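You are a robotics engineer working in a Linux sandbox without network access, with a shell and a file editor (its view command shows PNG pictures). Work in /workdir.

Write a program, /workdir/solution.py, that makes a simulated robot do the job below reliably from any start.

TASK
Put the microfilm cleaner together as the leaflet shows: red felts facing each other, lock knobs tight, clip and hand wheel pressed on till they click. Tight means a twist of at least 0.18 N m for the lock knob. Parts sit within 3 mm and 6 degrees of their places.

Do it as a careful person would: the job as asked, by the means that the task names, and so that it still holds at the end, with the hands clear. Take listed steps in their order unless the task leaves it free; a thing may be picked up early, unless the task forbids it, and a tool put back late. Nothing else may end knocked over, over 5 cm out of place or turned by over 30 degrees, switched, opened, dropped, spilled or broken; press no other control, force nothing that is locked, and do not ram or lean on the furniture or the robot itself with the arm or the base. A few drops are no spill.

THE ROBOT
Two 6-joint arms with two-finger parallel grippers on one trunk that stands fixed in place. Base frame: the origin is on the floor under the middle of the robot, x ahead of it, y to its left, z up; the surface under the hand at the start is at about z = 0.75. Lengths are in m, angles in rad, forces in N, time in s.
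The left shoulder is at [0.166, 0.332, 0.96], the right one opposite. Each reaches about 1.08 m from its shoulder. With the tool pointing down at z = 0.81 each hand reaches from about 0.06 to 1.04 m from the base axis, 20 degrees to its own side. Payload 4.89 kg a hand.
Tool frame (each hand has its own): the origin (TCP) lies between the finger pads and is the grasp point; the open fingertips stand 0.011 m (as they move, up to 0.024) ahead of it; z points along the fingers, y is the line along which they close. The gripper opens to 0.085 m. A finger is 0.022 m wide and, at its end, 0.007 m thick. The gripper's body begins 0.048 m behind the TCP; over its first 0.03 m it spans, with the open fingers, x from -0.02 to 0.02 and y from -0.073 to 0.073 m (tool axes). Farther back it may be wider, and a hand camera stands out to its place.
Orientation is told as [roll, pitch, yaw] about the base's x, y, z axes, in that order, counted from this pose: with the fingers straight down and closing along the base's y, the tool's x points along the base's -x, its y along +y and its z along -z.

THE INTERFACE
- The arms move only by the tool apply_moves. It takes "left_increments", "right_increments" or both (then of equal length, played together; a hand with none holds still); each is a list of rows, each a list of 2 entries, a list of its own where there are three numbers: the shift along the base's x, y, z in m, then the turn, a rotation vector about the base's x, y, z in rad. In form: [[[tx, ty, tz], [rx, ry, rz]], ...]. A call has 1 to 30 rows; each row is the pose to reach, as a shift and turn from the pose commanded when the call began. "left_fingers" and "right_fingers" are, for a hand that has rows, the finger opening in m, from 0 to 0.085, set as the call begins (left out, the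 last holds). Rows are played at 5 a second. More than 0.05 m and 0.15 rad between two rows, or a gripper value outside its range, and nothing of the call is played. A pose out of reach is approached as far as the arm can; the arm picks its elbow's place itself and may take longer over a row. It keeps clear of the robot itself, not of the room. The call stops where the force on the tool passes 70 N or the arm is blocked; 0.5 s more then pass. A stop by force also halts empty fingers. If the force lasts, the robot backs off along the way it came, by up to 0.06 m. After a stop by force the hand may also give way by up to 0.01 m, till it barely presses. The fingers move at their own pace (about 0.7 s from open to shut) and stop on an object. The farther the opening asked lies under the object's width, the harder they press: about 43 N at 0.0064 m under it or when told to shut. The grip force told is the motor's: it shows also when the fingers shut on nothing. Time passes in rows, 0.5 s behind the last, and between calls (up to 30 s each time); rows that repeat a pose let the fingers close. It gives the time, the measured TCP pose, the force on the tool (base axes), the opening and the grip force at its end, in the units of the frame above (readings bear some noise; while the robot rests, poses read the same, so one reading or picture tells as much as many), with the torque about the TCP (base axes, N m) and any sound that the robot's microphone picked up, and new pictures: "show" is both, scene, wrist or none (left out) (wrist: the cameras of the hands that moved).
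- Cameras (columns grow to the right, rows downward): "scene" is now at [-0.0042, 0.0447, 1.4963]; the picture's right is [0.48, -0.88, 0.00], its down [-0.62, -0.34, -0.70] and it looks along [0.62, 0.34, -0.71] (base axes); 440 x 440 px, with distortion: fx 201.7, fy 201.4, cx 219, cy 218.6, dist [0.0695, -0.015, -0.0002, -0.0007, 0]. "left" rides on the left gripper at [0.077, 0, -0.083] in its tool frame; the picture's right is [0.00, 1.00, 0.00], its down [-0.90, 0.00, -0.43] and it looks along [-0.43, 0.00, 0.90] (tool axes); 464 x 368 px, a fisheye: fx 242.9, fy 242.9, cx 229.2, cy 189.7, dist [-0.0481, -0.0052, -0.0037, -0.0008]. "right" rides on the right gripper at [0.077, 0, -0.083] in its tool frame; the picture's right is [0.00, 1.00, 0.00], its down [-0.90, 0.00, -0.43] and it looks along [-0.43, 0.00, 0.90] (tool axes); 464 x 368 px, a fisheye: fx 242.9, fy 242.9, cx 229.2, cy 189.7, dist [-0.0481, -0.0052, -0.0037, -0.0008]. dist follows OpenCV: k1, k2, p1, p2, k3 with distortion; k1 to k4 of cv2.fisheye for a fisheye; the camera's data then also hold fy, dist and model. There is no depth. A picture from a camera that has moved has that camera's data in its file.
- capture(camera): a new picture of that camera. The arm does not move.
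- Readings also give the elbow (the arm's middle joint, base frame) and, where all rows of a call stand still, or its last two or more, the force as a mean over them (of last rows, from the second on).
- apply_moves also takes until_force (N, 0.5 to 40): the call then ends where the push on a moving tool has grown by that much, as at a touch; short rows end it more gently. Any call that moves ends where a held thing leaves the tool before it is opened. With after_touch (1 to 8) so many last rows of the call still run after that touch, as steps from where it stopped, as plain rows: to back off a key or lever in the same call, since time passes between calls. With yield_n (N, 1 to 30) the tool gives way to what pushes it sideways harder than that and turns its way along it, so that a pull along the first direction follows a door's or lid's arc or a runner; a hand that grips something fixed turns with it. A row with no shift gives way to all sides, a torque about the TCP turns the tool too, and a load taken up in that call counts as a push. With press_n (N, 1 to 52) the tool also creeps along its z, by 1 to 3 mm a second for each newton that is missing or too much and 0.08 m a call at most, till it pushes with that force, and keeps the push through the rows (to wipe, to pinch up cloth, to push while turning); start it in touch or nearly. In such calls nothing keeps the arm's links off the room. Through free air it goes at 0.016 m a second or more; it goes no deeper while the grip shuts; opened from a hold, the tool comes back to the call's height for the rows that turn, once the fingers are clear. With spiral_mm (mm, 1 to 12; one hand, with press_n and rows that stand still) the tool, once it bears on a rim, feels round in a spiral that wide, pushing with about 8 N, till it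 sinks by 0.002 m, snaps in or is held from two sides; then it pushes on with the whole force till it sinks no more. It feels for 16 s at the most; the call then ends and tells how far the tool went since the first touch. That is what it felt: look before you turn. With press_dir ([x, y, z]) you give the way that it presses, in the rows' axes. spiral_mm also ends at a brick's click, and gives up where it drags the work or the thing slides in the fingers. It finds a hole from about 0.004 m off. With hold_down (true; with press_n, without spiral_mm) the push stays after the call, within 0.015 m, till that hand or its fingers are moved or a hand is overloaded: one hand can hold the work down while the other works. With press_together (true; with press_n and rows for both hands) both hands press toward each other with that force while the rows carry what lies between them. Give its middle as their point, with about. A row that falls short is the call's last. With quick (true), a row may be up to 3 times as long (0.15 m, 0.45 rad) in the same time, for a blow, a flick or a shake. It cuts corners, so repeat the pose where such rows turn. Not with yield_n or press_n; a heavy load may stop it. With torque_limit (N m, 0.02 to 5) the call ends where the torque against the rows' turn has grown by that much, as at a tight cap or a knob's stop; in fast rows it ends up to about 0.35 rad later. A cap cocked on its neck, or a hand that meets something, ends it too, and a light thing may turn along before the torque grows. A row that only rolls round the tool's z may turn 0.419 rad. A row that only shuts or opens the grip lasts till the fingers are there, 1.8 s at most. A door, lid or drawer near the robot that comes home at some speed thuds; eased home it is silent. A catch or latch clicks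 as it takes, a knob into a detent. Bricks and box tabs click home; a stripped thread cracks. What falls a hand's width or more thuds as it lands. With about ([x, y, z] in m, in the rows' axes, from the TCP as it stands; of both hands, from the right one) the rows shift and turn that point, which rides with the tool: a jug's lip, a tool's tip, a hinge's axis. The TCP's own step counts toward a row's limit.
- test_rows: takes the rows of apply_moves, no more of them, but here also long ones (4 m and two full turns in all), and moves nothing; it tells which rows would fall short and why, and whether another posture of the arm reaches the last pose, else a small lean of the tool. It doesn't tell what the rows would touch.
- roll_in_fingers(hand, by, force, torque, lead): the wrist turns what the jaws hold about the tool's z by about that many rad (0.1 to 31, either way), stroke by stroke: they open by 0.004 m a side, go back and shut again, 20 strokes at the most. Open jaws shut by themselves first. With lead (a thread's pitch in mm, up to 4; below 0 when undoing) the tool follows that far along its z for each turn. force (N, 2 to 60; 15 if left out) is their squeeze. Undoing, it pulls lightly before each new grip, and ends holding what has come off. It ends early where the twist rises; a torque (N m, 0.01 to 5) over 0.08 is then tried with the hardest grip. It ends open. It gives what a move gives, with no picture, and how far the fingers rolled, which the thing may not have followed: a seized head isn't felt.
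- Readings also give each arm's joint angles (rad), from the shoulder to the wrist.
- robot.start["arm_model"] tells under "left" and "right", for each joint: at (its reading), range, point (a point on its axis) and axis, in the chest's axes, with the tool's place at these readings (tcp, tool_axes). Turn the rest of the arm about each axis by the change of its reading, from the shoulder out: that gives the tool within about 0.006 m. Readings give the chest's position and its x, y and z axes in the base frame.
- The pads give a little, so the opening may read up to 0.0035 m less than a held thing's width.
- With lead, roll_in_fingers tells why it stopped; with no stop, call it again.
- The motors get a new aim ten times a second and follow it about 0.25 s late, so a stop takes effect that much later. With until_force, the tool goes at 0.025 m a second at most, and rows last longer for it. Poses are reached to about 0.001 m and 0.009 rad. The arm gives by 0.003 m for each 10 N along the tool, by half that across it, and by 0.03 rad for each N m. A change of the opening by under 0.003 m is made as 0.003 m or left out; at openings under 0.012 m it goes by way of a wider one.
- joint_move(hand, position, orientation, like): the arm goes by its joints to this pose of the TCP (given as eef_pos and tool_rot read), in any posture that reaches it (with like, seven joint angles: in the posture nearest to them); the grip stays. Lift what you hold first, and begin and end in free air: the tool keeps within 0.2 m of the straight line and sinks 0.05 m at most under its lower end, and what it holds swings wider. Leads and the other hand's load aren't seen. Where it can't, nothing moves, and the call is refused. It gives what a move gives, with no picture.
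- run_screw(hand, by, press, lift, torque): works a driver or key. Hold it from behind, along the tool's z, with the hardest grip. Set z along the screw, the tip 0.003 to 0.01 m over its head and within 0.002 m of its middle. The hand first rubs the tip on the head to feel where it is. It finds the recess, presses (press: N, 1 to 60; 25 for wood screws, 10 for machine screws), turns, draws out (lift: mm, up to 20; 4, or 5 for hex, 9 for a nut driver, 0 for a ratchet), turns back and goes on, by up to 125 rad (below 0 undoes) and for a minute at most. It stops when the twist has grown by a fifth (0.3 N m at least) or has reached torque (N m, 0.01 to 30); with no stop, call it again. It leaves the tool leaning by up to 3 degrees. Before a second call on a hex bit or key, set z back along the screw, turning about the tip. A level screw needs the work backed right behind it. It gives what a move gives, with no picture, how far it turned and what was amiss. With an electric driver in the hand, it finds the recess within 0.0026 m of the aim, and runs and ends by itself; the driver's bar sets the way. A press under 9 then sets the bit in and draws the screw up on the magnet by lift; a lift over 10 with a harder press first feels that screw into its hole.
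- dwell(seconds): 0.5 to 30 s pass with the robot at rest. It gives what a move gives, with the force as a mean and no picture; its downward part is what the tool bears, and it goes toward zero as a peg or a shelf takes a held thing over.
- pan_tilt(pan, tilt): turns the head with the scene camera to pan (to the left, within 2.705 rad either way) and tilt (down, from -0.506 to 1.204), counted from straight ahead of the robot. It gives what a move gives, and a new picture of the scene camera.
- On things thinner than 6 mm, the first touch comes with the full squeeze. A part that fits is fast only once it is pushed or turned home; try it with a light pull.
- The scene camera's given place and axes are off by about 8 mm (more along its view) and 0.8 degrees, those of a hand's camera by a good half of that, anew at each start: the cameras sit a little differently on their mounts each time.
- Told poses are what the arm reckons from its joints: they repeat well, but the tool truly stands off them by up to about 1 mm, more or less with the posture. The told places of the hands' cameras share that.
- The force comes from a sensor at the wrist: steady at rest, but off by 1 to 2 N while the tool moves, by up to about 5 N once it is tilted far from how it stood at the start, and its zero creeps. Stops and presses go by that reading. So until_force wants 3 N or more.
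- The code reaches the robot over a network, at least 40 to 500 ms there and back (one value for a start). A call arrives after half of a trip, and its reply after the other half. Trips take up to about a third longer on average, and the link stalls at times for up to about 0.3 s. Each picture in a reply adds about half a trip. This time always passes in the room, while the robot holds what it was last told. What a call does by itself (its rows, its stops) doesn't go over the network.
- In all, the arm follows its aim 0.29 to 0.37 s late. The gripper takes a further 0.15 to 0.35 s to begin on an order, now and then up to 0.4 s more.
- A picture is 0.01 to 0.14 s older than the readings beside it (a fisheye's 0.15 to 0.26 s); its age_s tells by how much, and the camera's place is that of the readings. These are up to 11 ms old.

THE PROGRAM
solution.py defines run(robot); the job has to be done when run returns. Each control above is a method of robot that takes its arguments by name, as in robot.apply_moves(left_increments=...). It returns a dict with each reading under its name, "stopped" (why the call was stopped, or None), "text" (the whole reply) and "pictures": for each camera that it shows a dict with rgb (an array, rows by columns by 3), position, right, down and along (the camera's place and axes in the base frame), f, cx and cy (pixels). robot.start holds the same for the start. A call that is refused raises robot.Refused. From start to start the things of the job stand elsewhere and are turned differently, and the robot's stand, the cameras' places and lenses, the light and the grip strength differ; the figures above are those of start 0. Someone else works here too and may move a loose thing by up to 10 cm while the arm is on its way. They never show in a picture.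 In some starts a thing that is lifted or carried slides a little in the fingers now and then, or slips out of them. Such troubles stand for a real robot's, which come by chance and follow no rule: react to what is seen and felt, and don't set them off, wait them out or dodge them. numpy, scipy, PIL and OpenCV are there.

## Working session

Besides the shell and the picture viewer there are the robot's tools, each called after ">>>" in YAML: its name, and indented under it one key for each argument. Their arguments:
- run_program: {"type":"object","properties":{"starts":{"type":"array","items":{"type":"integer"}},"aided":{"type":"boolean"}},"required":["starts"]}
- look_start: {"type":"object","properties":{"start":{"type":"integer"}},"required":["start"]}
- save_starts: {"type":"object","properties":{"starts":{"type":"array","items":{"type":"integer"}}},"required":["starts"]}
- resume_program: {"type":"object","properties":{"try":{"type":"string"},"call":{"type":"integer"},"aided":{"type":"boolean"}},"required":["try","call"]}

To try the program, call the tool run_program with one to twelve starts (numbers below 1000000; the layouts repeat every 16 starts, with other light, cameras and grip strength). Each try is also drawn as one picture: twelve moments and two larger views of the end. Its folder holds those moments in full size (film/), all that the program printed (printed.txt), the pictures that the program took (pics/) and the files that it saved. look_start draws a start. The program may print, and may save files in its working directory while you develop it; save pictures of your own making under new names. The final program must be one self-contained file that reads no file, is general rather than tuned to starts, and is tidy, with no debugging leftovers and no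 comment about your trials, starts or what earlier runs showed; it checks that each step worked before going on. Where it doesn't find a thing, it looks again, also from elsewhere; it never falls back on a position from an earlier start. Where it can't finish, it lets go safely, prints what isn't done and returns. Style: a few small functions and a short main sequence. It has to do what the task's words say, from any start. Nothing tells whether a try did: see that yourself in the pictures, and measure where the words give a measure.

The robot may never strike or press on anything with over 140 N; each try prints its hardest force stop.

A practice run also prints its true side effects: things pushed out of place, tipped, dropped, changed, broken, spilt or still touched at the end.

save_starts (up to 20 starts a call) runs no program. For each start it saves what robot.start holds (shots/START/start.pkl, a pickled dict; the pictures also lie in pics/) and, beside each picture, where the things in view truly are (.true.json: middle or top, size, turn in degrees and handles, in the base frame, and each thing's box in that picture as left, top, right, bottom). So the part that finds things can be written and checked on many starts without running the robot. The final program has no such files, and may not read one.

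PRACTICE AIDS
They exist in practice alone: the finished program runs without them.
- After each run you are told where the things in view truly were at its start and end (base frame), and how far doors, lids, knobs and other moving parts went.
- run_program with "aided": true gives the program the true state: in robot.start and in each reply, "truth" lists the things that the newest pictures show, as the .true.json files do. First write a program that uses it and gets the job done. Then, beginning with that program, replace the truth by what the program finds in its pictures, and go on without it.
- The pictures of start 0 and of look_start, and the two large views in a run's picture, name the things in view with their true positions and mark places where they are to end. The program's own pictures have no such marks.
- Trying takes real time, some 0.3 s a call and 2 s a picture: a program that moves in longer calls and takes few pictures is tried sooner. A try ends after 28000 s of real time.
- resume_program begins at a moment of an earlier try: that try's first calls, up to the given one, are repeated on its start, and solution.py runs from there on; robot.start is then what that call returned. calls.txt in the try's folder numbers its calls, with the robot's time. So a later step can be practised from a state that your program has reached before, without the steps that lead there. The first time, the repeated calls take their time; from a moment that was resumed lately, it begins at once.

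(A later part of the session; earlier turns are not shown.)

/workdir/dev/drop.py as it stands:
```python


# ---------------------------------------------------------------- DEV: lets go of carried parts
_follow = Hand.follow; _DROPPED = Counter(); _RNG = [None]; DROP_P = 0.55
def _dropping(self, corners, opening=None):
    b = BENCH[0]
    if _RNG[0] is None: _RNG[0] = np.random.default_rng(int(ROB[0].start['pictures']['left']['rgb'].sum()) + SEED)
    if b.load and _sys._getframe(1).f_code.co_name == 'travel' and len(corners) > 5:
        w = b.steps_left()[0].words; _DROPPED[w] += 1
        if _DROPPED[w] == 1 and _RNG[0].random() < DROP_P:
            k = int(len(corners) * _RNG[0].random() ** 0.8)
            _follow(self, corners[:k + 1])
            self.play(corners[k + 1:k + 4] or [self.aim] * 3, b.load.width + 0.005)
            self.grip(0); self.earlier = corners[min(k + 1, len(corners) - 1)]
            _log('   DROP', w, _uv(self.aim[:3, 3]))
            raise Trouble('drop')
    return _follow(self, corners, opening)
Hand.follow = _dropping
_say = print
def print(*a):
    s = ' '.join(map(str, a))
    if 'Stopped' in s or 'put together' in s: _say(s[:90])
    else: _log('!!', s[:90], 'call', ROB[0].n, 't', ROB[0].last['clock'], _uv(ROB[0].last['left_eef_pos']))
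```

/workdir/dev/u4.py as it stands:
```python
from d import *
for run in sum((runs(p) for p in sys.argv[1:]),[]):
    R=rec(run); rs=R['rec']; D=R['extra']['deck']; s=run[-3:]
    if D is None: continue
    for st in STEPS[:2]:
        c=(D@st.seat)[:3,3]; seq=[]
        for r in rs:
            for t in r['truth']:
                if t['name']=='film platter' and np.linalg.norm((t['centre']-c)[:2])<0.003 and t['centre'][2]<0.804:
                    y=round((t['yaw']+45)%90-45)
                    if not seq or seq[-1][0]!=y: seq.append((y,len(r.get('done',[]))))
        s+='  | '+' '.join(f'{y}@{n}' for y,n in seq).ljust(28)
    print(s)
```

>>> run_program:
  starts: [202,203,204,205]
  aided: true

```text
start 202: the program ran to its end; ended at 672 s after 337 calls; force stops 0; side effects: none; picture: runs/027_start202/film.png
truly, at the start (base frame, m): film platter middle [0.699, 0.678, 0.769], turned -90.0 degrees; film platter middle [0.665, 0.075, 0.769], turned -102.0 degrees; film roll middle [0.544, -0.069, 0.767], turned 133.0 degrees; empty core middle [0.544, 0.795, 0.767], turned 69.0 degrees; guide roller middle [0.661, 0.801, 0.77], turned 178.0 degrees; dust roller middle [0.428, 0.656, 0.769], turned 175.0 degrees; felt pad block middle [0.621, -0.016, 0.77], turned 104.0 degrees; felt pad block middle [0.76, 0.105, 0.77], turned -148.0 degrees; lock knob middle [0.792, 0.745, 0.759], turned 52.0 degrees; lock knob middle [0.83, 0.064, 0.759], turned -73.0 degrees; pad clip middle [0.575, 0.921, 0.756], turned 13.0 degrees; hand wheel middle [0.42, 0.261, 0.77], turned 45.0 degrees; cleaner deck middle [0.61, 0.4, 0.79], turned -90.0 degrees; leaflet middle [0.829, 0.4, 0.883], turned -90.0 degrees
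truly, at the end (base frame, m): film platter middle [0.643, 0.485, 0.802], turned -90.0 degrees; film platter middle [0.642, 0.314, 0.802], turned -90.0 degrees; film roll middle [0.642, 0.485, 0.803], turned -150.0 degrees; empty core middle [0.642, 0.314, 0.803], turned 13.0 degrees; guide roller middle [0.555, 0.33, 0.803], turned -141.0 degrees; dust roller middle [0.555, 0.51, 0.802], turned 162.0 degrees; felt pad block middle [0.544, 0.405, 0.8], turned -90.0 degrees; felt pad block middle [0.567, 0.405, 0.8], turned 91.0 degrees; lock knob middle [0.643, 0.485, 0.831], turned -46.0 degrees; lock knob middle [0.643, 0.315, 0.831], turned 33.0 degrees; pad clip middle [0.556, 0.405, 0.827], turned 90.0 degrees; hand wheel middle [0.556, 0.274, 0.803], turned -90.0 degrees; cleaner deck middle [0.61, 0.4, 0.79], turned -90.0 degrees; leaflet middle [0.829, 0.4, 0.883], turned -90.0 degrees
truly, parts that move: lamp three post turns from -25 (shut) to 25 (open) degrees: 0 at the start, 0 to 0 on the way, 0 at the end; lamp three shade turns from -50 (shut) to 50 (open) degrees: 0 at the start, 0 to 0 on the way, 0 at the end

start 203: the program ran to its end; ended at 752 s after 354 calls; force stops 0; side effects: none; picture: runs/027_start203/film.png
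truly, at the start (base frame, m): film platter middle [0.695, 0.672, 0.769], turned -110.0 degrees; film platter middle [0.629, 0.084, 0.769], turned -74.0 degrees; film roll middle [0.486, 0.044, 0.767], turned -14.0 degrees; empty core middle [0.462, 0.68, 0.767], turned -106.0 degrees; guide roller middle [0.564, 0.629, 0.77], turned 10.0 degrees; dust roller middle [0.602, 0.875, 0.769], turned -102.0 degrees; felt pad block middle [0.497, 0.198, 0.77], turned -130.0 degrees; felt pad block middle [0.826, 0.048, 0.77], turned -43.0 degrees; lock knob middle [0.871, 0.718, 0.759], turned -157.0 degrees; lock knob middle [0.747, -0.017, 0.759], turned -65.0 degrees; pad clip middle [0.678, 0.846, 0.756], turned 94.0 degrees; hand wheel middle [0.753, 0.059, 0.77], turned 109.0 degrees; cleaner deck middle [0.61, 0.4, 0.79], turned -90.0 degrees; leaflet middle [0.829, 0.4, 0.883], turned -90.0 degrees
truly, at the end (base frame, m): film platter middle [0.643, 0.485, 0.802], turned -90.0 degrees; film platter middle [0.643, 0.315, 0.802], turned -90.0 degrees; film roll middle [0.642, 0.485, 0.803], turned 35.0 degrees; empty core middle [0.643, 0.314, 0.803], turned -171.0 degrees; guide roller middle [0.556, 0.33, 0.803], turned 40.0 degrees; dust roller middle [0.556, 0.51, 0.802], turned -111.0 degrees; felt pad block middle [0.567, 0.405, 0.8], turned 90.0 degrees; felt pad block middle [0.546, 0.405, 0.8], turned -90.0 degrees; lock knob middle [0.643, 0.485, 0.831], turned -51.0 degrees; lock knob middle [0.643, 0.315, 0.831], turned 60.0 degrees; pad clip middle [0.556, 0.405, 0.827], turned 90.0 degrees; hand wheel middle [0.556, 0.274, 0.803], turned -89.0 degrees; cleaner deck middle [0.61, 0.4, 0.79], turned -90.0 degrees; leaflet middle [0.829, 0.4,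 0.883], turned -90.0 degrees
truly, parts that move: lamp three post turns from -25 (shut) to 25 (open) degrees: 0 at the start, 0 to 0 on the way, 0 at the end; lamp three shade turns from -50 (shut) to 50 (open) degrees: 0 at the start, 0 to 0 on the way, 0 at the end
empty core:  row 6 : the held thing left the tool; the commanded pose

start 204: the program ran to its end; ended at 920 s after 473 calls; force stops 0; side effects: none; picture: runs/027_start204/film.png
truly, at the start (base frame, m): film platter middle [0.688, 0.688, 0.769], turned -3.0 degrees; film platter middle [0.495, 0.13, 0.769], turned 108.0 degrees; film roll middle [0.757, 0.016, 0.767], turned 131.0 degrees; empty core middle [0.533, 0.743, 0.767], turned 12.0 degrees; guide roller middle [0.888, 0.706, 0.77], turned -28.0 degrees; dust roller middle [0.449, 0.577, 0.769], turned -150.0 degrees; felt pad block middle [0.637, -0.017, 0.77], turned -65.0 degrees; felt pad block middle [0.632, 0.095, 0.77], turned 12.0 degrees; lock knob middle [0.57, 0.857, 0.759], turned -20.0 degrees; lock knob middle [0.704, -0.077, 0.759], turned -158.0 degrees; pad clip middle [0.764, 0.888, 0.756], turned 130.0 degrees; hand wheel middle [0.789, 0.107, 0.77], turned 94.0 degrees; cleaner deck middle [0.61, 0.4, 0.79], turned -90.0 degrees
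truly, at the end (base frame, m): film platter middle [0.642, 0.485, 0.802], turned 0.0 degrees; film platter middle [0.643, 0.315, 0.802], turned 91.0 degrees; film roll middle [0.642, 0.486, 0.803], turned 174.0 degrees; empty core middle [0.643, 0.315, 0.803], turned -45.0 degrees; guide roller middle [0.556, 0.33, 0.803], turned -162.0 degrees; dust roller middle [0.555, 0.51, 0.802], turned -175.0 degrees; felt pad block middle [0.545, 0.405, 0.8], turned -90.0 degrees; felt pad block middle [0.567, 0.405, 0.8], turned 90.0 degrees; lock knob middle [0.643, 0.485, 0.831], turned 47.0 degrees; lock knob middle [0.643, 0.315, 0.831], turned -37.0 degrees; pad clip middle [0.556, 0.405, 0.827], turned 90.0 degrees; hand wheel middle [0.556, 0.274, 0.803], turned -89.0 degrees; cleaner deck middle [0.61, 0.4, 0.79], turned -90.0 degrees; leaflet middle [0.829, 0.4, 0.883], turned -90.0 degrees
truly, parts that move: lamp three post turns from -25 (shut) to 25 (open) degrees: 0 at the start, 0 to 0 on the way, 0 at the end; lamp three shade turns from -50 (shut) to 50 (open) degrees: 0 at the start, 0 to 0 on the way, 0 at the end
far felt: the part has shifted in the fingers
guide roller: the part slipped out of the fingers
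guide roller: the part has shifted in the fingers

start 205: the program ran to its end; ended at 817 s after 405 calls; force stops 0; side effects: none; picture: runs/027_start205/film.png
truly, at the start (base frame, m): film platter middle [0.724, 0.624, 0.769], turned -102.0 degrees; film platter middle [0.724, 0.09, 0.769], turned -78.0 degrees; film roll middle [0.489, 0.044, 0.767], turned -26.0 degrees; empty core middle [0.838, 0.629, 0.767], turned -73.0 degrees; guide roller middle [0.621, 0.736, 0.77], turned 39.0 degrees; dust roller middle [0.742, 0.727, 0.769], turned -42.0 degrees; felt pad block middle [0.856, 0.045, 0.77], turned -73.0 degrees; felt pad block middle [0.51, 0.133, 0.77], turned -163.0 degrees; lock knob middle [0.782, 0.808, 0.759], turned 8.0 degrees; lock knob middle [0.564, -0.028, 0.759], turned -23.0 degrees; pad clip middle [0.529, 0.655, 0.756], turned 157.0 degrees; hand wheel middle [0.821, -0.084, 0.77], turned 70.0 degrees; cleaner deck middle [0.66, 0.35, 0.79], turned -90.0 degrees
truly, at the end (base frame, m): film platter middle [0.693, 0.435, 0.802], turned -90.0 degrees; film platter middle [0.693, 0.265, 0.802], turned -90.0 degrees; film roll middle [0.693, 0.435, 0.803], turned 10.0 degrees; empty core middle [0.692, 0.265, 0.803], turned -10.0 degrees; guide roller middle [0.606, 0.28, 0.803], turned -46.0 degrees; dust roller middle [0.606, 0.459, 0.802], turned -60.0 degrees; felt pad block middle [0.595, 0.355, 0.8], turned -90.0 degrees; felt pad block middle [0.617, 0.355, 0.8], turned 90.0 degrees; lock knob middle [0.693, 0.435, 0.831], turned 76.0 degrees; lock knob middle [0.693, 0.265, 0.831], turned 127.0 degrees; pad clip middle [0.606, 0.355, 0.827], turned -90.0 degrees; hand wheel middle [0.606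, 0.224, 0.803], turned -90.0 degrees; cleaner deck middle [0.66, 0.35, 0.79], turned -90.0 degrees; leaflet middle [0.879, 0.35, 0.883], turned -90.0 degrees
truly, parts that move: lamp three post turns from -25 (shut) to 25 (open) degrees: 0 at the start, 0 to 0 on the way, 0 at the end; lamp three shade turns from -50 (shut) to 50 (open) degrees: 0 at the start, 0 to 0 on the way, 0 at the end
near felt: the part has shifted in the fingers
dust roller: the part is no longer where it was seen
```

```bash
cd /workdir; python3 dev/u4.py 027; for r in 202 203 204 205; do echo == $r; awk '/^film roll t/{exit} /load|lower|!!/{print}' runs/027_start$r/log.txt | cut -c1-170; done; grep -h -E "twist True" runs/027*/log.txt; sed -n '/^far felt t/,/^near felt t/p;/^guide roller t/,/^hand wheel t/p' runs/027_start204/log.txt | cut -c1-170
```

```text
202  | 0@0                           | 1@1 0@5                     
203  | 0@0                           | 0@1                         
204  | 0@0                           | 1@1                         
205  | 0@0                           | 0@1                         
== 202
    load [0.89, 0.9, 0.79, 0.24] #20 SLID [0. 0. 0.] rot [0.  0.  0.5]  | true [ 0.2 -0.2 -0.7] tilt 0/0 dyaw 0.2
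    lower True [0.  0.2 0.7] call 49
    load [0.8, 0.81, 0.8, 0.22] #25 SLID [ 0. -0.  0.] rot [0.  0.  0.4]  | true [ 0.  -0.6 -0.4] tilt 0/0 dyaw -0.1
    lower True [ 0.5 -0.2  0.5] call 66
== 203
    load [0.9, 0.91, 0.95, 0.16] #20 SLID [0. 0. 0.] rot [ 0.   0.  -0.1]  | true [-0.4  0.4 -1. ] tilt 0/0 dyaw 0.2
    lower True [0.2 0.1 0.2] call 49
    load [0.77, 0.77, 0.78, 0.25] #25 SLID [0. 0. 0.] rot [-0.  -0.   0.6]  | true [-0.9  0.7 -1.1] tilt 0/0 dyaw -1.1
    lower True [ 0.6 -0.3  0.3] call 66
== 204
    load [0.87, 0.88, 0.42, 0.25] #20 SLID [ 0. -0.  0.] rot [-0.   0.   0.1]  | true [-0.1 -0.1 -0.1] tilt 0/0 dyaw -0.1
    lower True [ 0.5 -0.4  0.2] call 49
    load [0.94, 0.94, 0.22, 0.2] #25 SLID [ 0. -0.  0.] rot [-0.  0.  1.]  | true [-0.2 -0.2  0.5] tilt 0/0 dyaw -0.3
    lower True [ 0.3 -0.1  0.2] call 66
== 205
    load [0.89, 0.88, 0.43, 0.23] #20 SLID [0. 0. 0.] rot [ 0.  -0.  -0.5]  | true [-1.4 -0.1 -1.4] tilt 0/0 dyaw 0.1
    lower True [0.1 0.2 0.5] call 49
    load [0.87, 0.89, 0.34, 0.28] #25 SLID [0. 0. 0.] rot [0.  0.  0.7]  | true [-0.3 -1.4 -2.1] tilt 0/0 dyaw -0.9
    lower True [ 0.3 -0.1  0.3] call 66
    twist True [-0.46, 0.02, 0.46] -0.1
    twist True [0.18, -0.07, 0.32] -0.1
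    twist True [0.19, -0.03, 0.39] -0.1
    twist True [-0.46, 0.06, 0.37] -0.2
    twist True [-0.46, 0.04, 0.42] -0.2
    twist True [0.0, 0.01, 0.41] -0.3
    twist True [0.18, 0.01, 0.25] -0.1
    twist True [0.22, -0.08, 0.25] -0.1
far felt t 402.7 call 219 #47 spot [  23. -305.  -10.] -> [  22. -304.  -10.] views 1 | true [ 0.5 -0.5 -0.1] tilt 0/0 dyaw 1.5 loose 6
    measure 0.93  | true [ 0.4  0.2 -0.2] tilt 0/0 dyaw 1.8
    measure 0.91  | true [ 0.3  0.1 -0.3] tilt 0/0 dyaw 1.8
    check_load failed, match [0.35, 0.84, 0.84, 0.62] # 50  | true [-0.  -0.4 -2.7] tilt 2/0 dyaw 0.0
!! far felt: the part has shifted in the fingers call 228 t 421.9 [-42.   5.  78.]
    in place far felt 3 None #53
far felt t 450.2 call 241 #53 spot [-160.  -90.  -10.] -> [-159.  -90.  -10.] views 3 | true [-0.3  0.3  0. ] tilt 0/0 dyaw 0.8 loose 6
    measure 0.95  | true [ 0.2  0.3 -0.1] tilt 0/0 dyaw 0.5
    measure 0.93  | true [ 0.3  0.3 -0.1] tilt 0/0 dyaw 0.5
    load [0.84, 0.78, 0.24, 0.44] #56   | true [0.3 0.2 0.1] tilt 0/0 dyaw -0.2
    lower True [-0.4 -0.4  0.3] call 254
    in place far felt 1 (True_, (0.97), 0.93, ' | true [-0.4  0.4 -0.1] tilt 0/0 dyaw 0.0') #57
    in place far felt 1 (True_, (0.97), 0.93, ' | true [-0.4  0.4 -0.1] tilt 0/0 dyaw 0.0') #57
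near felt t 484.2 call 260 #58 spot [  26. -418.  -10.] -> [  26. -417.  -10.] views 1 | true [ 0.9  0.7 -0.1] tilt 0/0 dyaw 1.0 loose 5
guide roller t 587.5 call 320 #73 spot [279. 305.  -9.] -> [279. 305.  -9.] views 1 | true [ 0.4  0.2 -0.5] tilt 0/0 loose 2
    ferry guide roller ((0.15), (0.15), ([ 80., 300., -30.]))
    measure 0.76  | true [ 0.4 -0.  -0.6] tilt 0/0
    measure 0.75  | true [ 0.3 -0.2 -0.3] tilt 0/0
    in place guide roller 3 None #78
guide roller t 624.3 call 338 #78 spot [ 80. 300. -10.] -> [ 80. 300.  -9.] views 3 | true [-0.3  0.9 -0.3] tilt 0/0 loose 2
    measure 0.75  | true [ 0.8  0.6 -0.4] tilt 0/0
    measure 0.74  | true [ 0.7  0.6 -0.3] tilt 0/0
!! guide roller: the part slipped out of the fingers call 345 t 639.3 [ 80. 300.  60.]
    in place guide roller 3 None #83
guide roller t 658.0 call 354 #83 spot [ 80. 300. -10.] -> [120. 308. -15.] views 3 | true [-2.1  1.9 -3.8] tilt 90/100 loose 2
    ferry guide roller ((0.09), (0.09), ([ 80., 330., -11.]))
    measure 0.52  | true [-0.1 -1.4 -4. ] tilt 90/98
    measure 0.63  | true [ 0.5 -0.7 -1. ] tilt 90/91
    in place guide roller 3 None #88
guide roller t 709.5 call 372 #88 spot [ 64. 318. -15.] -> [ 63. 318. -17.] views 3 | true [-1.   0.2 -1.9] tilt 90/93 loose 2
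    ferry guide roller ((0.58), (1.05), ([ 20., 270., -30.]))
    measure 0.65  | true [-0.2  0.1 -0.5] tilt 90/92
    measure 0.64  | true [-0.1  0.3 -0.5] tilt 90/91
calibrated [-0.9  0.4  4.6 -3.  -6.2 -2.2] 0.2
    in place guide roller 3 None #101
guide roller t 785.6 call 408 #101 spot [ 20. 270. -10.] -> [ 20. 269. -10.] views 3 | true [ 0.3  0.1 -0.5] tilt 0/0 loose 2
    measure 0.75  | true [ 0.3 -0.4 -0.3] tilt 0/0
    measure 0.73  | true [ 0.4 -0.4 -0.3] tilt 0/0
    check_load failed, match [0.26, 0.17, 0.21, 0.19] # 104  | true [ 0.2 -0.3  5.6] tilt 0/0
!! guide roller: the part has shifted in the fingers call 417 t 805.6 [-54. -70.  89.]
    in place guide roller 3 None #107
guide roller t 834.2 call 430 #107 spot [-160.  -90.  -10.] -> [-159.  -90.  -10.] views 3 | true [-0.   0.8 -0.2] tilt 0/0 loose 2
    measure 0.75  | true [ 0.8  0.1 -0.2] tilt 0/0
    measure 0.75  | true [ 0.8  0.2 -0.3] tilt 0/0
    load [0.82, 0.8, 0.26, 0.28] #110   | true [-0.2  0.1  0.5] tilt 0/0
    lower True [-0.2  0.3  0.1] call 441
    in place guide roller 1 (True, (0.98), 0.69, ' | true [ 0.5 -0.8 -0.5] tilt 0/0') #111
hand wheel t 866.0 call 447 #112 spot [ 178. -293.  -10.] -> [ 178. -293.  -10.] views 1 | true [0.8 0.4 0.1] tilt 0/0 dyaw 0.9 loose 1
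```

```bash
cd /workdir; (cat src/*.py dev/rec.py dev/drop.py; echo "SEED = 3") > solution.py
```

```text
(no output)
```

>>> run_program:
  starts: [164,165,166,167,168,169,170,171,172,173,174,175]
  aided: true

```text
start 164: the program ran to its end; ended at 1288 s after 667 calls; force stops 0; side effects: none; picture: runs/028_start164/film.png
truly, at the start (base frame, m): film platter middle [0.592, 0.628, 0.769], turned -176.0 degrees; film platter middle [0.442, 0.117, 0.769], turned -91.0 degrees; film roll middle [0.699, 0.119, 0.767], turned -149.0 degrees; empty core middle [0.697, 0.777, 0.767], turned -62.0 degrees; guide roller middle [0.867, 0.615, 0.77], turned -87.0 degrees; dust roller middle [0.714, 0.625, 0.769], turned -110.0 degrees; felt pad block middle [0.648, -0.038, 0.77], turned 105.0 degrees; felt pad block middle [0.603, -0.102, 0.77], turned 162.0 degrees; lock knob middle [0.848, 0.696, 0.759], turned 75.0 degrees; lock knob middle [0.807, -0.157, 0.759], turned -144.0 degrees; pad clip middle [0.515, 0.755, 0.756], turned -105.0 degrees; hand wheel middle [0.842, -0.023, 0.77], turned 159.0 degrees
truly, at the end (base frame, m): film platter middle [0.693, 0.435, 0.802], turned 180.0 degrees; film platter middle [0.693, 0.265, 0.802], turned -90.0 degrees; film roll middle [0.692, 0.435, 0.803], turned -141.0 degrees; empty core middle [0.693, 0.265, 0.803], turned -98.0 degrees; guide roller middle [0.867, 0.615, 0.77], turned -87.0 degrees; dust roller middle [0.714, 0.625, 0.769], turned -110.0 degrees; felt pad block middle [0.616, 0.355, 0.8], turned 90.0 degrees; felt pad block middle [0.595, 0.355, 0.8], turned -90.0 degrees; lock knob middle [0.693, 0.435, 0.831], turned -179.0 degrees; lock knob middle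 [0.693, 0.265, 0.831], turned -113.0 degrees; pad clip middle [0.606, 0.355, 0.827], turned -90.0 degrees; hand wheel middle [0.842, -0.023, 0.77], turned 159.0 degrees; cleaner deck middle [0.66, 0.35, 0.79], turned -90.0 degrees; leaflet middle [0.87, 0.356, 0.883], turned -88.0 degrees
truly, parts that move: lamp three post turns from -25 (shut) to 25 (open) degrees: 0 at the start, 0 to 0 on the way, 0 at the end; lamp three shade turns from -50 (shut) to 50 (open) degrees: 0 at the start, 0 to 0 on the way, 0 at the end
Stopped: the pad clip could not be fitted. Not done: pad clip, dust roller, guide roller,

start 165: the program ran to its end; ended at 1452 s after 701 calls; force stops 0; side effects: none; picture: runs/028_start165/film.png
truly, at the start (base frame, m): film platter middle [0.797, 0.687, 0.769], turned -82.0 degrees; film platter middle [0.706, 0.149, 0.769], turned -62.0 degrees; film roll middle [0.604, -0.009, 0.767], turned -56.0 degrees; empty core middle [0.918, 0.694, 0.767], turned -29.0 degrees; guide roller middle [0.882, 0.78, 0.77], turned 110.0 degrees; dust roller middle [0.615, 0.64, 0.769], turned 58.0 degrees; felt pad block middle [0.756, 0.024, 0.77], turned -17.0 degrees; felt pad block middle [0.869, 0.035, 0.77], turned 85.0 degrees; lock knob middle [0.777, 0.877, 0.759], turned -149.0 degrees; lock knob middle [0.467, 0.21, 0.759], turned -160.0 degrees; pad clip middle [0.68, 0.789, 0.756], turned -21.0 degrees; hand wheel middle [0.831, -0.033, 0.77], turned 111.0 degrees; cleaner deck middle [0.66, 0.4, 0.79], turned -90.0 degrees
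truly, at the end (base frame, m): film platter middle [0.693, 0.485, 0.802], turned -90.0 degrees; film platter middle [0.693, 0.315, 0.802], turned -91.0 degrees; film roll middle [0.693, 0.485, 0.803], turned -39.0 degrees; empty core middle [0.693, 0.315, 0.803], turned -64.0 degrees; guide roller middle [0.882, 0.78, 0.77], turned 110.0 degrees; dust roller middle [0.615, 0.64, 0.769], turned 58.0 degrees; felt pad block middle [0.616, 0.405, 0.8], turned 90.0 degrees; felt pad block middle [0.596, 0.405, 0.8], turned -90.0 degrees; lock knob middle [0.693, 0.315, 0.831], turned -31.0 degrees; lock knob middle [0.693, 0.485, 0.831], turned -33.0 degrees; pad clip middle [0.607, 0.405, 0.827], turned 90.0 degrees; hand wheel middle [0.831, -0.033, 0.77], turned 111.0 degrees; cleaner deck middle [0.66, 0.4, 0.79], turned -90.0 degrees; leaflet middle [0.879, 0.4, 0.883], turned -90.0 degrees
truly, parts that move: lamp three post turns from -25 (shut) to 25 (open) degrees: 0 at the start, 0 to 0 on the way, 0 at the end; lamp three shade turns from -50 (shut) to 50 (open) degrees: 0 at the start, 0 to 0 on the way, 0 at the end
Stopped: the pad clip could not be fitted. Not done: pad clip, dust roller, guide roller,

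start 166: the program ran to its end; ended at 1377 s after 666 calls; force stops 0; side effects: none; picture: runs/028_start166/film.png
truly, at the start (base frame, m): film platter middle [0.486, 0.727, 0.769], turned 115.0 degrees; film platter middle [0.692, -0.017, 0.769], turned -95.0 degrees; film roll middle [0.473, 0.071, 0.767], turned 150.0 degrees; empty core middle [0.864, 0.593, 0.767], turned -129.0 degrees; guide roller middle [0.691, 0.536, 0.77], turned 158.0 degrees; dust roller middle [0.703, 0.784, 0.769], turned 67.0 degrees; felt pad block middle [0.807, -0.035, 0.77], turned -6.0 degrees; felt pad block middle [0.442, -0.103, 0.77], turned -178.0 degrees; lock knob middle [0.63, 0.549, 0.759], turned 37.0 degrees; lock knob middle [0.78, -0.157, 0.759], turned -106.0 degrees; pad clip middle [0.699, 0.633, 0.756], turned -136.0 degrees; hand wheel middle [0.535, -0.019, 0.77], turned 114.0 degrees; cleaner deck middle [0.61, 0.3, 0.79], turned -90.0 degrees; leaflet middle [0.829, 0.3, 0.883], turned -90.0 degrees
truly, at the end (base frame, m): film platter middle [0.642, 0.384, 0.802], turned 90.0 degrees; film platter middle [0.643, 0.214, 0.802], turned -90.0 degrees; film roll middle [0.642, 0.384, 0.803], turned -166.0 degrees; empty core middle [0.643, 0.215, 0.803], turned -55.0 degrees; guide roller middle [0.556, 0.23, 0.803], turned 101.0 degrees; dust roller middle [0.556, 0.41, 0.802], turned 5.0 degrees; felt pad block middle [0.565, 0.304, 0.8], turned 90.0 degrees; felt pad block middle [0.545, 0.305, 0.8], turned -90.0 degrees; lock knob middle [0.643, 0.385, 0.831], turned 167.0 degrees; lock knob middle [0.643, 0.215, 0.831], turned -98.0 degrees; pad clip middle [0.556, 0.305, 0.827], turned -90.0 degrees; hand wheel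 middle [0.556, 0.174, 0.803], turned -92.0 degrees; cleaner deck middle [0.61, 0.3, 0.79], turned -90.0 degrees; leaflet middle [0.829, 0.3, 0.883], turned -90.0 degrees
truly, parts that move: lamp three post turns from -25 (shut) to 25 (open) degrees: 0 at the start, 0 to 0 on the way, 0 at the end; lamp three shade turns from -50 (shut) to 50 (open) degrees: 0 at the start, 0 to 0 on the way, 0 at the end

start 167: the program ran to its end; ended at 1159 s after 568 calls; force stops 0; side effects: none; picture: runs/028_start167/film.png
truly, at the start (base frame, m): film platter middle [0.855, 0.694, 0.769], turned -21.0 degrees; film platter middle [0.62, 0.011, 0.769], turned 60.0 degrees; film roll middle [0.421, -0.074, 0.767], turned 25.0 degrees; empty core middle [0.865, 0.555, 0.767], turned 2.0 degrees; guide roller middle [0.72, 0.722, 0.77], turned 38.0 degrees; dust roller middle [0.673, 0.63, 0.769], turned -43.0 degrees; felt pad block middle [0.682, -0.194, 0.77], turned 112.0 degrees; felt pad block middle [0.512, -0.06, 0.77], turned -63.0 degrees; lock knob middle [0.458, 0.551, 0.759], turned 134.0 degrees; lock knob middle [0.847, -0.087, 0.759], turned 161.0 degrees; pad clip middle [0.377, 0.497, 0.756], turned 78.0 degrees; hand wheel middle [0.769, -0.043, 0.77], turned -129.0 degrees; cleaner deck middle [0.61, 0.3, 0.79], turned -90.0 degrees; leaflet middle [0.819, 0.282, 0.883], turned -90.0 degrees
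truly, at the end (base frame, m): film platter middle [0.643, 0.215, 0.802], turned -90.0 degrees; film platter middle [0.642, 0.385, 0.802], turned 89.0 degrees; film roll middle [0.642, 0.385, 0.803], turned 52.0 degrees; empty core middle [0.643, 0.216, 0.803], turned 31.0 degrees; guide roller middle [0.556, 0.23, 0.803], turned -65.0 degrees; dust roller middle [0.555, 0.41, 0.802], turned -51.0 degrees; felt pad block middle [0.545, 0.305, 0.8], turned -90.0 degrees; felt pad block middle [0.566, 0.305, 0.8], turned 90.0 degrees; lock knob middle [0.643, 0.385, 0.831], turned -136.0 degrees; lock knob middle [0.643, 0.215, 0.831], turned 143.0 degrees; pad clip middle [0.556, 0.305, 0.827], turned 90.0 degrees; hand wheel middle [0.556, 0.174, 0.803], turned -91.0 degrees; cleaner deck middle [0.61, 0.3, 0.79], turned -90.0 degrees; leaflet middle [0.819, 0.282, 0.883], turned -90.0 degrees
truly, parts that move: lamp three post turns from -25 (shut) to 25 (open) degrees: 0 at the start, 0 to 0 on the way, 0 at the end; lamp three shade turns from -50 (shut) to 50 (open) degrees: 0 at the start, 0 to 0 on the way, 0 at the end

start 168: the program ran to its end; ended at 1486 s after 675 calls; force stops 0; side effects: none; picture: runs/028_start168/film.png
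truly, at the start (base frame, m): film platter middle [0.691, 0.583, 0.769], turned -85.0 degrees; film platter middle [0.748, 0.034, 0.769], turned -80.0 degrees; film roll middle [0.509, 0.032, 0.767], turned -1.0 degrees; empty core middle [0.899, 0.793, 0.767], turned -111.0 degrees; guide roller middle [0.922, 0.607, 0.77], turned -100.0 degrees; dust roller middle [0.555, 0.761, 0.769], turned 6.0 degrees; felt pad block middle [0.509, 0.229, 0.77], turned -79.0 degrees; felt pad block middle [0.658, 0.091, 0.77], turned 127.0 degrees; lock knob middle [0.686, 0.791, 0.759], turned 94.0 degrees; lock knob middle [0.857, 0.074, 0.759], turned 152.0 degrees; pad clip middle [0.766, 0.73, 0.756], turned -175.0 degrees; hand wheel middle [0.852, -0.099, 0.77], turned 127.0 degrees; cleaner deck middle [0.66, 0.35, 0.79], turned -90.0 degrees
truly, at the end (base frame, m): film platter middle [0.693, 0.434, 0.802], turned -90.0 degrees; film platter middle [0.693, 0.265, 0.802], turned -89.0 degrees; film roll middle [0.693, 0.434, 0.803], turned 129.0 degrees; empty core middle [0.692, 0.265, 0.803], turned -141.0 degrees; guide roller middle [0.606, 0.279, 0.803], turned -116.0 degrees; dust roller middle [0.606, 0.46, 0.802], turned 7.0 degrees; felt pad block middle [0.617, 0.354, 0.8], turned 90.0 degrees; felt pad block middle [0.596, 0.354, 0.8], turned -90.0 degrees; lock knob middle [0.693, 0.435, 0.831], turned -146.0 degrees; lock knob middle [0.693, 0.265, 0.831], turned -174.0 degrees; pad clip middle [0.606, 0.355, 0.827], turned -90.0 degrees; hand wheel middle [0.606, 0.224, 0.803], turned -88.0 degrees; cleaner deck middle [0.66, 0.35, 0.79], turned -90.0 degrees; leaflet middle [0.879, 0.35, 0.883], turned -90.0 degrees
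truly, parts that move: lamp three post turns from -25 (shut) to 25 (open) degrees: 0 at the start, 0 to 0 on the way, 0 at the end; lamp three shade turns from -50 (shut) to 50 (open) degrees: 0 at the start, 0 to 0 on the way, 0 at the end

start 169: the program ran to its end; ended at 939 s after 502 calls; force stops 0; side effects: none; picture: runs/028_start169/film.png
truly, at the start (base frame, m): film platter middle [0.502, 0.652, 0.769], turned -119.0 degrees; film platter middle [0.784, -0.058, 0.769], turned -155.0 degrees; film roll middle [0.487, 0.151, 0.767], turned -82.0 degrees; empty core middle [0.451, 0.85, 0.767], turned 83.0 degrees; guide roller middle [0.695, 0.649, 0.77], turned -53.0 degrees; dust roller middle [0.647, 0.794, 0.769], turned 161.0 degrees; felt pad block middle [0.625, 0.072, 0.77], turned 152.0 degrees; felt pad block middle [0.73, 0.055, 0.77], turned 82.0 degrees; lock knob middle [0.526, 0.778, 0.759], turned -15.0 degrees; lock knob middle [0.677, 0.17, 0.759], turned 95.0 degrees; pad clip middle [0.749, 0.857, 0.756], turned -87.0 degrees; hand wheel middle [0.492, 0.069, 0.77], turned -98.0 degrees; cleaner deck middle [0.61, 0.4, 0.79], turned -90.0 degrees
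truly, at the end (base frame, m): film platter middle [0.643, 0.485, 0.802], turned 180.0 degrees; film platter middle [0.643, 0.315, 0.802], turned -90.0 degrees; film roll middle [0.642, 0.485, 0.803], turned 57.0 degrees; empty core middle [0.642, 0.315, 0.803], turned 17.0 degrees; guide roller middle [0.556, 0.33, 0.803], turned 96.0 degrees; dust roller middle [0.556, 0.51, 0.802], turned 160.0 degrees; felt pad block middle [0.566, 0.405, 0.8], turned 90.0 degrees; felt pad block middle [0.546, 0.405, 0.8], turned -90.0 degrees; lock knob middle [0.643, 0.485, 0.831], turned 85.0 degrees; lock knob middle [0.643, 0.315, 0.831], turned -151.0 degrees; pad clip middle [0.556, 0.405, 0.827], turned -90.0 degrees; hand wheel middle [0.556, 0.274, 0.803], turned -91.0 degrees; cleaner deck middle [0.61, 0.4, 0.79], turned -90.0 degrees; leaflet middle [0.822, 0.379, 0.883], turned -92.0 degrees
truly, parts that move: lamp three post turns from -25 (shut) to 25 (open) degrees: 0 at the start, 0 to 0 on the way, 0 at the end

start 170: the program ran to its end; ended at 1436 s after 636 calls; force stops 0; side effects: none; picture: runs/028_start170/film.png
truly, at the start (base frame, m): film platter middle [0.699, 0.678, 0.769], turned -90.0 degrees; film platter middle [0.665, 0.075, 0.769], turned -102.0 degrees; film roll middle [0.544, -0.069, 0.767], turned 133.0 degrees; empty core middle [0.544, 0.795, 0.767], turned 69.0 degrees; guide roller middle [0.661, 0.801, 0.77], turned 178.0 degrees; dust roller middle [0.428, 0.656, 0.769], turned 175.0 degrees; felt pad block middle [0.621, -0.016, 0.77], turned 104.0 degrees; felt pad block middle [0.76, 0.105, 0.77], turned -148.0 degrees; lock knob middle [0.792, 0.745, 0.759], turned 52.0 degrees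; lock knob middle [0.83, 0.064, 0.759], turned -73.0 degrees; pad clip middle [0.575, 0.921, 0.756], turned 13.0 degrees; hand wheel middle [0.42, 0.261, 0.77], turned 45.0 degrees; cleaner deck middle [0.61, 0.4, 0.79], turned -90.0 degrees; leaflet middle [0.829, 0.4, 0.883], turned -90.0 degrees
truly, at the end (base frame, m): film platter middle [0.643, 0.485, 0.802], turned -89.0 degrees; film platter middle [0.643, 0.315, 0.802], turned -90.0 degrees; film roll middle [0.643, 0.484, 0.803], turned -79.0 degrees; empty core middle [0.643, 0.315, 0.803], turned 13.0 degrees; guide roller middle [0.582, 0.344, 0.791], turned 127.0 degrees; dust roller middle [0.555, 0.51, 0.802], turned 143.0 degrees; felt pad block middle [0.545, 0.405, 0.8], turned -90.0 degrees; felt pad block middle [0.566, 0.405, 0.8], turned 90.0 degrees; lock knob middle [0.643, 0.485, 0.831], turned 145.0 degrees; lock knob middle [0.643, 0.315, 0.831], turned 149.0 degrees; pad clip middle [0.556, 0.405, 0.827], turned 90.0 degrees; hand wheel middle [0.42, 0.261, 0.77], turned 45.0 degrees; cleaner deck middle [0.61, 0.4, 0.79], turned -90.0 degrees; leaflet middle [0.829, 0.4, 0.883], turned -90.0 degrees
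truly, parts that move: lamp three post turns from -25 (shut) to 25 (open) degrees: 0 at the start, 0 to 0 on the way, 0 at the end; lamp three shade turns from -50 (shut) to 50 (open) degrees: 0 at the start, 0 to 0 on the way, 0 at the end
Stopped: the guide roller could not be fitted. Not done: guide roller, hand wheel

start 171: the program ran to its end; ended at 1038 s after 471 calls; force stops 0; side effects: none; picture: runs/028_start171/film.png
truly, at the start (base frame, m): film platter middle [0.695, 0.672, 0.769], turned -110.0 degrees; film platter middle [0.629, 0.084, 0.769], turned -74.0 degrees; film roll middle [0.486, 0.044, 0.767], turned -14.0 degrees; empty core middle [0.462, 0.68, 0.767], turned -106.0 degrees; guide roller middle [0.564, 0.629, 0.77], turned 10.0 degrees; dust roller middle [0.602, 0.875, 0.769], turned -102.0 degrees; felt pad block middle [0.497, 0.198, 0.77], turned -130.0 degrees; felt pad block middle [0.826, 0.048, 0.77], turned -43.0 degrees; lock knob middle [0.871, 0.718, 0.759], turned -157.0 degrees; lock knob middle [0.747, -0.017, 0.759], turned -65.0 degrees; pad clip middle [0.678, 0.846, 0.756], turned 94.0 degrees; hand wheel middle [0.753, 0.059, 0.77], turned 109.0 degrees; cleaner deck middle [0.61, 0.4, 0.79], turned -90.0 degrees
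truly, at the end (base frame, m): film platter middle [0.643, 0.485, 0.802], turned -90.0 degrees; film platter middle [0.643, 0.315, 0.802], turned -91.0 degrees; film roll middle [0.642, 0.485, 0.803], turned 36.0 degrees; empty core middle [0.643, 0.315, 0.803], turned -156.0 degrees; guide roller middle [0.556, 0.33, 0.803], turned 25.0 degrees; dust roller middle [0.556, 0.51, 0.802], turned -142.0 degrees; felt pad block middle [0.567, 0.405, 0.8], turned 90.0 degrees; felt pad block middle [0.546, 0.405, 0.8], turned -90.0 degrees; lock knob middle [0.643, 0.485, 0.831], turned -99.0 degrees; lock knob middle [0.643, 0.315, 0.831], turned 77.0 degrees; pad clip middle [0.556, 0.405, 0.827], turned 90.0 degrees; hand wheel middle [0.556, 0.274, 0.803], turned -89.0 degrees; cleaner deck middle [0.61, 0.4, 0.79], turned -90.0 degrees; leaflet middle [0.829, 0.4, 0.883], turned -90.0 degrees
truly, parts that move: lamp three post turns from -25 (shut) to 25 (open) degrees: 0 at the start, 0 to 0 on the way, 0 at the end; lamp three shade turns from -50 (shut) to 50 (open) degrees: 0 at the start, 0 to 0 on the way, 0 at the end

start 172: the program ran to its end; ended at 2378 s after 973 calls; force stops 0; side effects: none; picture: runs/028_start172/film.png
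truly, at the start (base frame, m): film platter middle [0.688, 0.688, 0.769], turned -3.0 degrees; film platter middle [0.495, 0.129, 0.769], turned 108.0 degrees; film roll middle [0.757, 0.016, 0.767], turned 131.0 degrees; empty core middle [0.533, 0.743, 0.767], turned 12.0 degrees; guide roller middle [0.888, 0.706, 0.77], turned -28.0 degrees; dust roller middle [0.449, 0.577, 0.769], turned -150.0 degrees; felt pad block middle [0.637, -0.017, 0.77], turned -66.0 degrees; felt pad block middle [0.632, 0.095, 0.77], turned 12.0 degrees; lock knob middle [0.57, 0.857, 0.759], turned -20.0 degrees; lock knob middle [0.704, -0.077, 0.759], turned -158.0 degrees; pad clip middle [0.765, 0.887, 0.756], turned 130.0 degrees; hand wheel middle [0.789, 0.107, 0.77], turned 94.0 degrees; cleaner deck middle [0.61, 0.4, 0.79], turned -90.0 degrees
truly, at the end (base frame, m): film platter middle [0.643, 0.485, 0.802], turned 0.0 degrees; film platter middle [0.643, 0.315, 0.802], turned 90.0 degrees; film roll middle [0.643, 0.485, 0.803], turned 139.0 degrees; empty core middle [0.643, 0.314, 0.803], turned -49.0 degrees; guide roller middle [0.888, 0.706, 0.77], turned -28.0 degrees; dust roller middle [0.449, 0.577, 0.769], turned -150.0 degrees; felt pad block middle [0.609, 0.384, 0.79], turned -55.0 degrees; felt pad block middle [0.567, 0.418, 0.798], turned -51.0 degrees; lock knob middle [0.643, 0.485, 0.831], turned 36.0 degrees; lock knob middle [0.643, 0.315, 0.831], turned 51.0 degrees; pad clip middle [0.765, 0.887, 0.756], turned 130.0 degrees; hand wheel middle [0.789, 0.107, 0.77], turned 94.0 degrees; cleaner deck middle [0.61, 0.4, 0.79], turned -90.0 degrees; leaflet middle [0.829, 0.4, 0.883], turned -90.0 degrees
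truly, parts that move: lamp three post turns from -25 (shut) to 25 (open) degrees: 0 at the start, 0 to 0 on the way, 0 at the end
Stopped: the far felt could not be fitted. Not done: far felt, near felt, pad clip, dust r

start 173: the program ran to its end; ended at 1578 s after 697 calls; force stops 0; side effects: fc clip on the floor; picture: runs/028_start173/film.png
truly, at the start (base frame, m): film platter middle [0.724, 0.624, 0.769], turned -102.0 degrees; film platter middle [0.724, 0.09, 0.769], turned -78.0 degrees; film roll middle [0.489, 0.044, 0.767], turned -26.0 degrees; empty core middle [0.838, 0.629, 0.767], turned -73.0 degrees; guide roller middle [0.621, 0.736, 0.77], turned 39.0 degrees; dust roller middle [0.742, 0.727, 0.769], turned -42.0 degrees; felt pad block middle [0.856, 0.045, 0.77], turned -73.0 degrees; felt pad block middle [0.51, 0.133, 0.77], turned -163.0 degrees; lock knob middle [0.782, 0.808, 0.759], turned 8.0 degrees; lock knob middle [0.564, -0.028, 0.759], turned -23.0 degrees; pad clip middle [0.529, 0.655, 0.756], turned 157.0 degrees; hand wheel middle [0.821, -0.084, 0.77], turned 70.0 degrees; cleaner deck middle [0.66, 0.35, 0.79], turned -90.0 degrees; leaflet middle [0.879, 0.35, 0.883], turned -90.0 degrees
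truly, at the end (base frame, m): film platter middle [0.693, 0.435, 0.802], turned -90.0 degrees; film platter middle [0.693, 0.265, 0.802], turned -90.0 degrees; film roll middle [0.693, 0.435, 0.803], turned -14.0 degrees; empty core middle [0.693, 0.265, 0.803], turned 163.0 degrees; guide roller middle [0.621, 0.736, 0.77], turned 39.0 degrees; dust roller middle [0.742, 0.727, 0.769], turned -42.0 degrees; felt pad block middle [0.595, 0.355, 0.8], turned -90.0 degrees; felt pad block middle [0.617, 0.355, 0.8], turned 90.0 degrees; lock knob middle [0.693, 0.435, 0.831], turned -103.0 degrees; lock knob middle [0.693, 0.265, 0.831], turned 150.0 degrees; pad clip middle [0.287, 0.714, 0.015], turned -113.0 degrees; hand wheel middle [0.821, -0.084, 0.77], turned 70.0 degrees; book middle [0.558, 1.235, 0.941], turned 89.0 degrees; book middle [0.553, 1.239, 0.996], turned -90.0 degrees; book middle [0.556, 1.236, 0.887], turned 89.0 degrees; book middle [0.555, 1.243, 0.832], turned 90.0 degrees
truly, parts that move: lamp three post turns from -25 (shut) to 25 (open) degrees: 0 at the start, 0 to 0 on the way, 0 at the end; lamp three shade turns from -50 (shut) to 50 (open) degrees: 0 at the start, 0 to 0 on the way, 0 at the end
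^^^^^^^^^^^^^
  File "solution.py", line 793, in hot_spots
    if heat.max() > 0.15:
       ~~~~~~~~^^
    return umr_maximum(a, axis, None, out, keepdims, initial, where)
ValueError: zero-size array to reduction operation maximum which has no identity

start 174: the program ran to its end; ended at 1127 s after 553 calls; force stops 0; side effects: none; picture: runs/028_start174/film.png
truly, at the start (base frame, m): film platter middle [0.854, 0.747, 0.769], turned -163.0 degrees; film platter middle [0.783, 0.056, 0.769], turned -78.0 degrees; film roll middle [0.78, -0.148, 0.767], turned 39.0 degrees; empty core middle [0.525, 0.76, 0.767], turned -21.0 degrees; guide roller middle [0.501, 0.669, 0.77], turned -121.0 degrees; dust roller middle [0.764, 0.637, 0.769], turned 136.0 degrees; felt pad block middle [0.621, 0.144, 0.77], turned -116.0 degrees; felt pad block middle [0.825, -0.037, 0.77], turned -77.0 degrees; lock knob middle [0.616, 0.611, 0.759], turned -74.0 degrees; lock knob middle [0.567, 0.069, 0.759], turned 125.0 degrees; pad clip middle [0.624, 0.841, 0.756], turned -94.0 degrees; hand wheel middle [0.685, -0.105, 0.77], turned -117.0 degrees; cleaner deck middle [0.66, 0.35, 0.79], turned -90.0 degrees
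truly, at the end (base frame, m): film platter middle [0.693, 0.435, 0.802], turned 180.0 degrees; film platter middle [0.693, 0.265, 0.802], turned -90.0 degrees; film roll middle [0.693, 0.435, 0.803], turned 91.0 degrees; empty core middle [0.693, 0.265, 0.803], turned -63.0 degrees; guide roller middle [0.606, 0.28, 0.803], turned 131.0 degrees; dust roller middle [0.606, 0.46, 0.802], turned -12.0 degrees; felt pad block middle [0.616, 0.355, 0.8], turned 91.0 degrees; felt pad block middle [0.595, 0.355, 0.8], turned -90.0 degrees; lock knob middle [0.693, 0.435, 0.831], turned 3.0 degrees; lock knob middle [0.693, 0.265, 0.831], turned -19.0 degrees; pad clip middle [0.606, 0.355, 0.827], turned -90.0 degrees; hand wheel middle [0.606, 0.224, 0.803], turned -91.0 degrees; cleaner deck middle [0.66, 0.35, 0.79], turned -90.0 degrees; leaflet middle [0.879, 0.35, 0.883], turned -90.0 degrees
truly, parts that move: lamp three post turns from -25 (shut) to 25 (open) degrees: 0 at the start, 0 to 0 on the way, 0 at the end; lamp three shade turns from -50 (shut) to 50 (open) degrees: 0 at the start, 0 to 0 on the way, 0 at the end

start 175: the program ran to its end; ended at 1282 s after 632 calls; force stops 0; side effects: none; picture: runs/028_start175/film.png
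truly, at the start (base frame, m): film platter middle [0.717, 0.697, 0.769], turned -108.0 degrees; film platter middle [0.824, 0.028, 0.769], turned -25.0 degrees; film roll middle [0.635, -0.093, 0.767], turned -139.0 degrees; empty core middle [0.552, 0.749, 0.767], turned -111.0 degrees; guide roller middle [0.698, 0.802, 0.77], turned -115.0 degrees; dust roller middle [0.451, 0.687, 0.769], turned 179.0 degrees; felt pad block middle [0.659, 0.078, 0.77], turned 54.0 degrees; felt pad block middle [0.589, 0.04, 0.77], turned 130.0 degrees; lock knob middle [0.434, 0.511, 0.759], turned -125.0 degrees; lock knob middle [0.474, 0.159, 0.759], turned -133.0 degrees; pad clip middle [0.8, 0.902, 0.756], turned -172.0 degrees; hand wheel middle [0.395, 0.253, 0.77], turned 19.0 degrees; cleaner deck middle [0.61, 0.4, 0.79], turned -90.0 degrees
truly, at the end (base frame, m): film platter middle [0.643, 0.485, 0.802], turned -90.0 degrees; film platter middle [0.643, 0.315, 0.802], turned -1.0 degrees; film roll middle [0.643, 0.485, 0.803], turned -89.0 degrees; empty core middle [0.643, 0.315, 0.803], turned 173.0 degrees; guide roller middle [0.555, 0.33, 0.803], turned -97.0 degrees; dust roller middle [0.555, 0.51, 0.802], turned -95.0 degrees; felt pad block middle [0.546, 0.405, 0.8], turned -90.0 degrees; felt pad block middle [0.567, 0.405, 0.8], turned 90.0 degrees; lock knob middle [0.643, 0.485, 0.831], turned -46.0 degrees; lock knob middle [0.643, 0.315, 0.831], turned -52.0 degrees; pad clip middle [0.556, 0.405, 0.827], turned -90.0 degrees; hand wheel middle [0.556, 0.274, 0.803], turned -91.0 degrees; cleaner deck middle [0.61, 0.4, 0.79], turned -90.0 degrees; leaflet middle [0.819, 0.394, 0.883], turned -89.0 degrees
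truly, parts that move: lamp three post turns from -25 (shut) to 25 (open) degrees: 0 at the start, 0 to 0 on the way, 0 at the end
```

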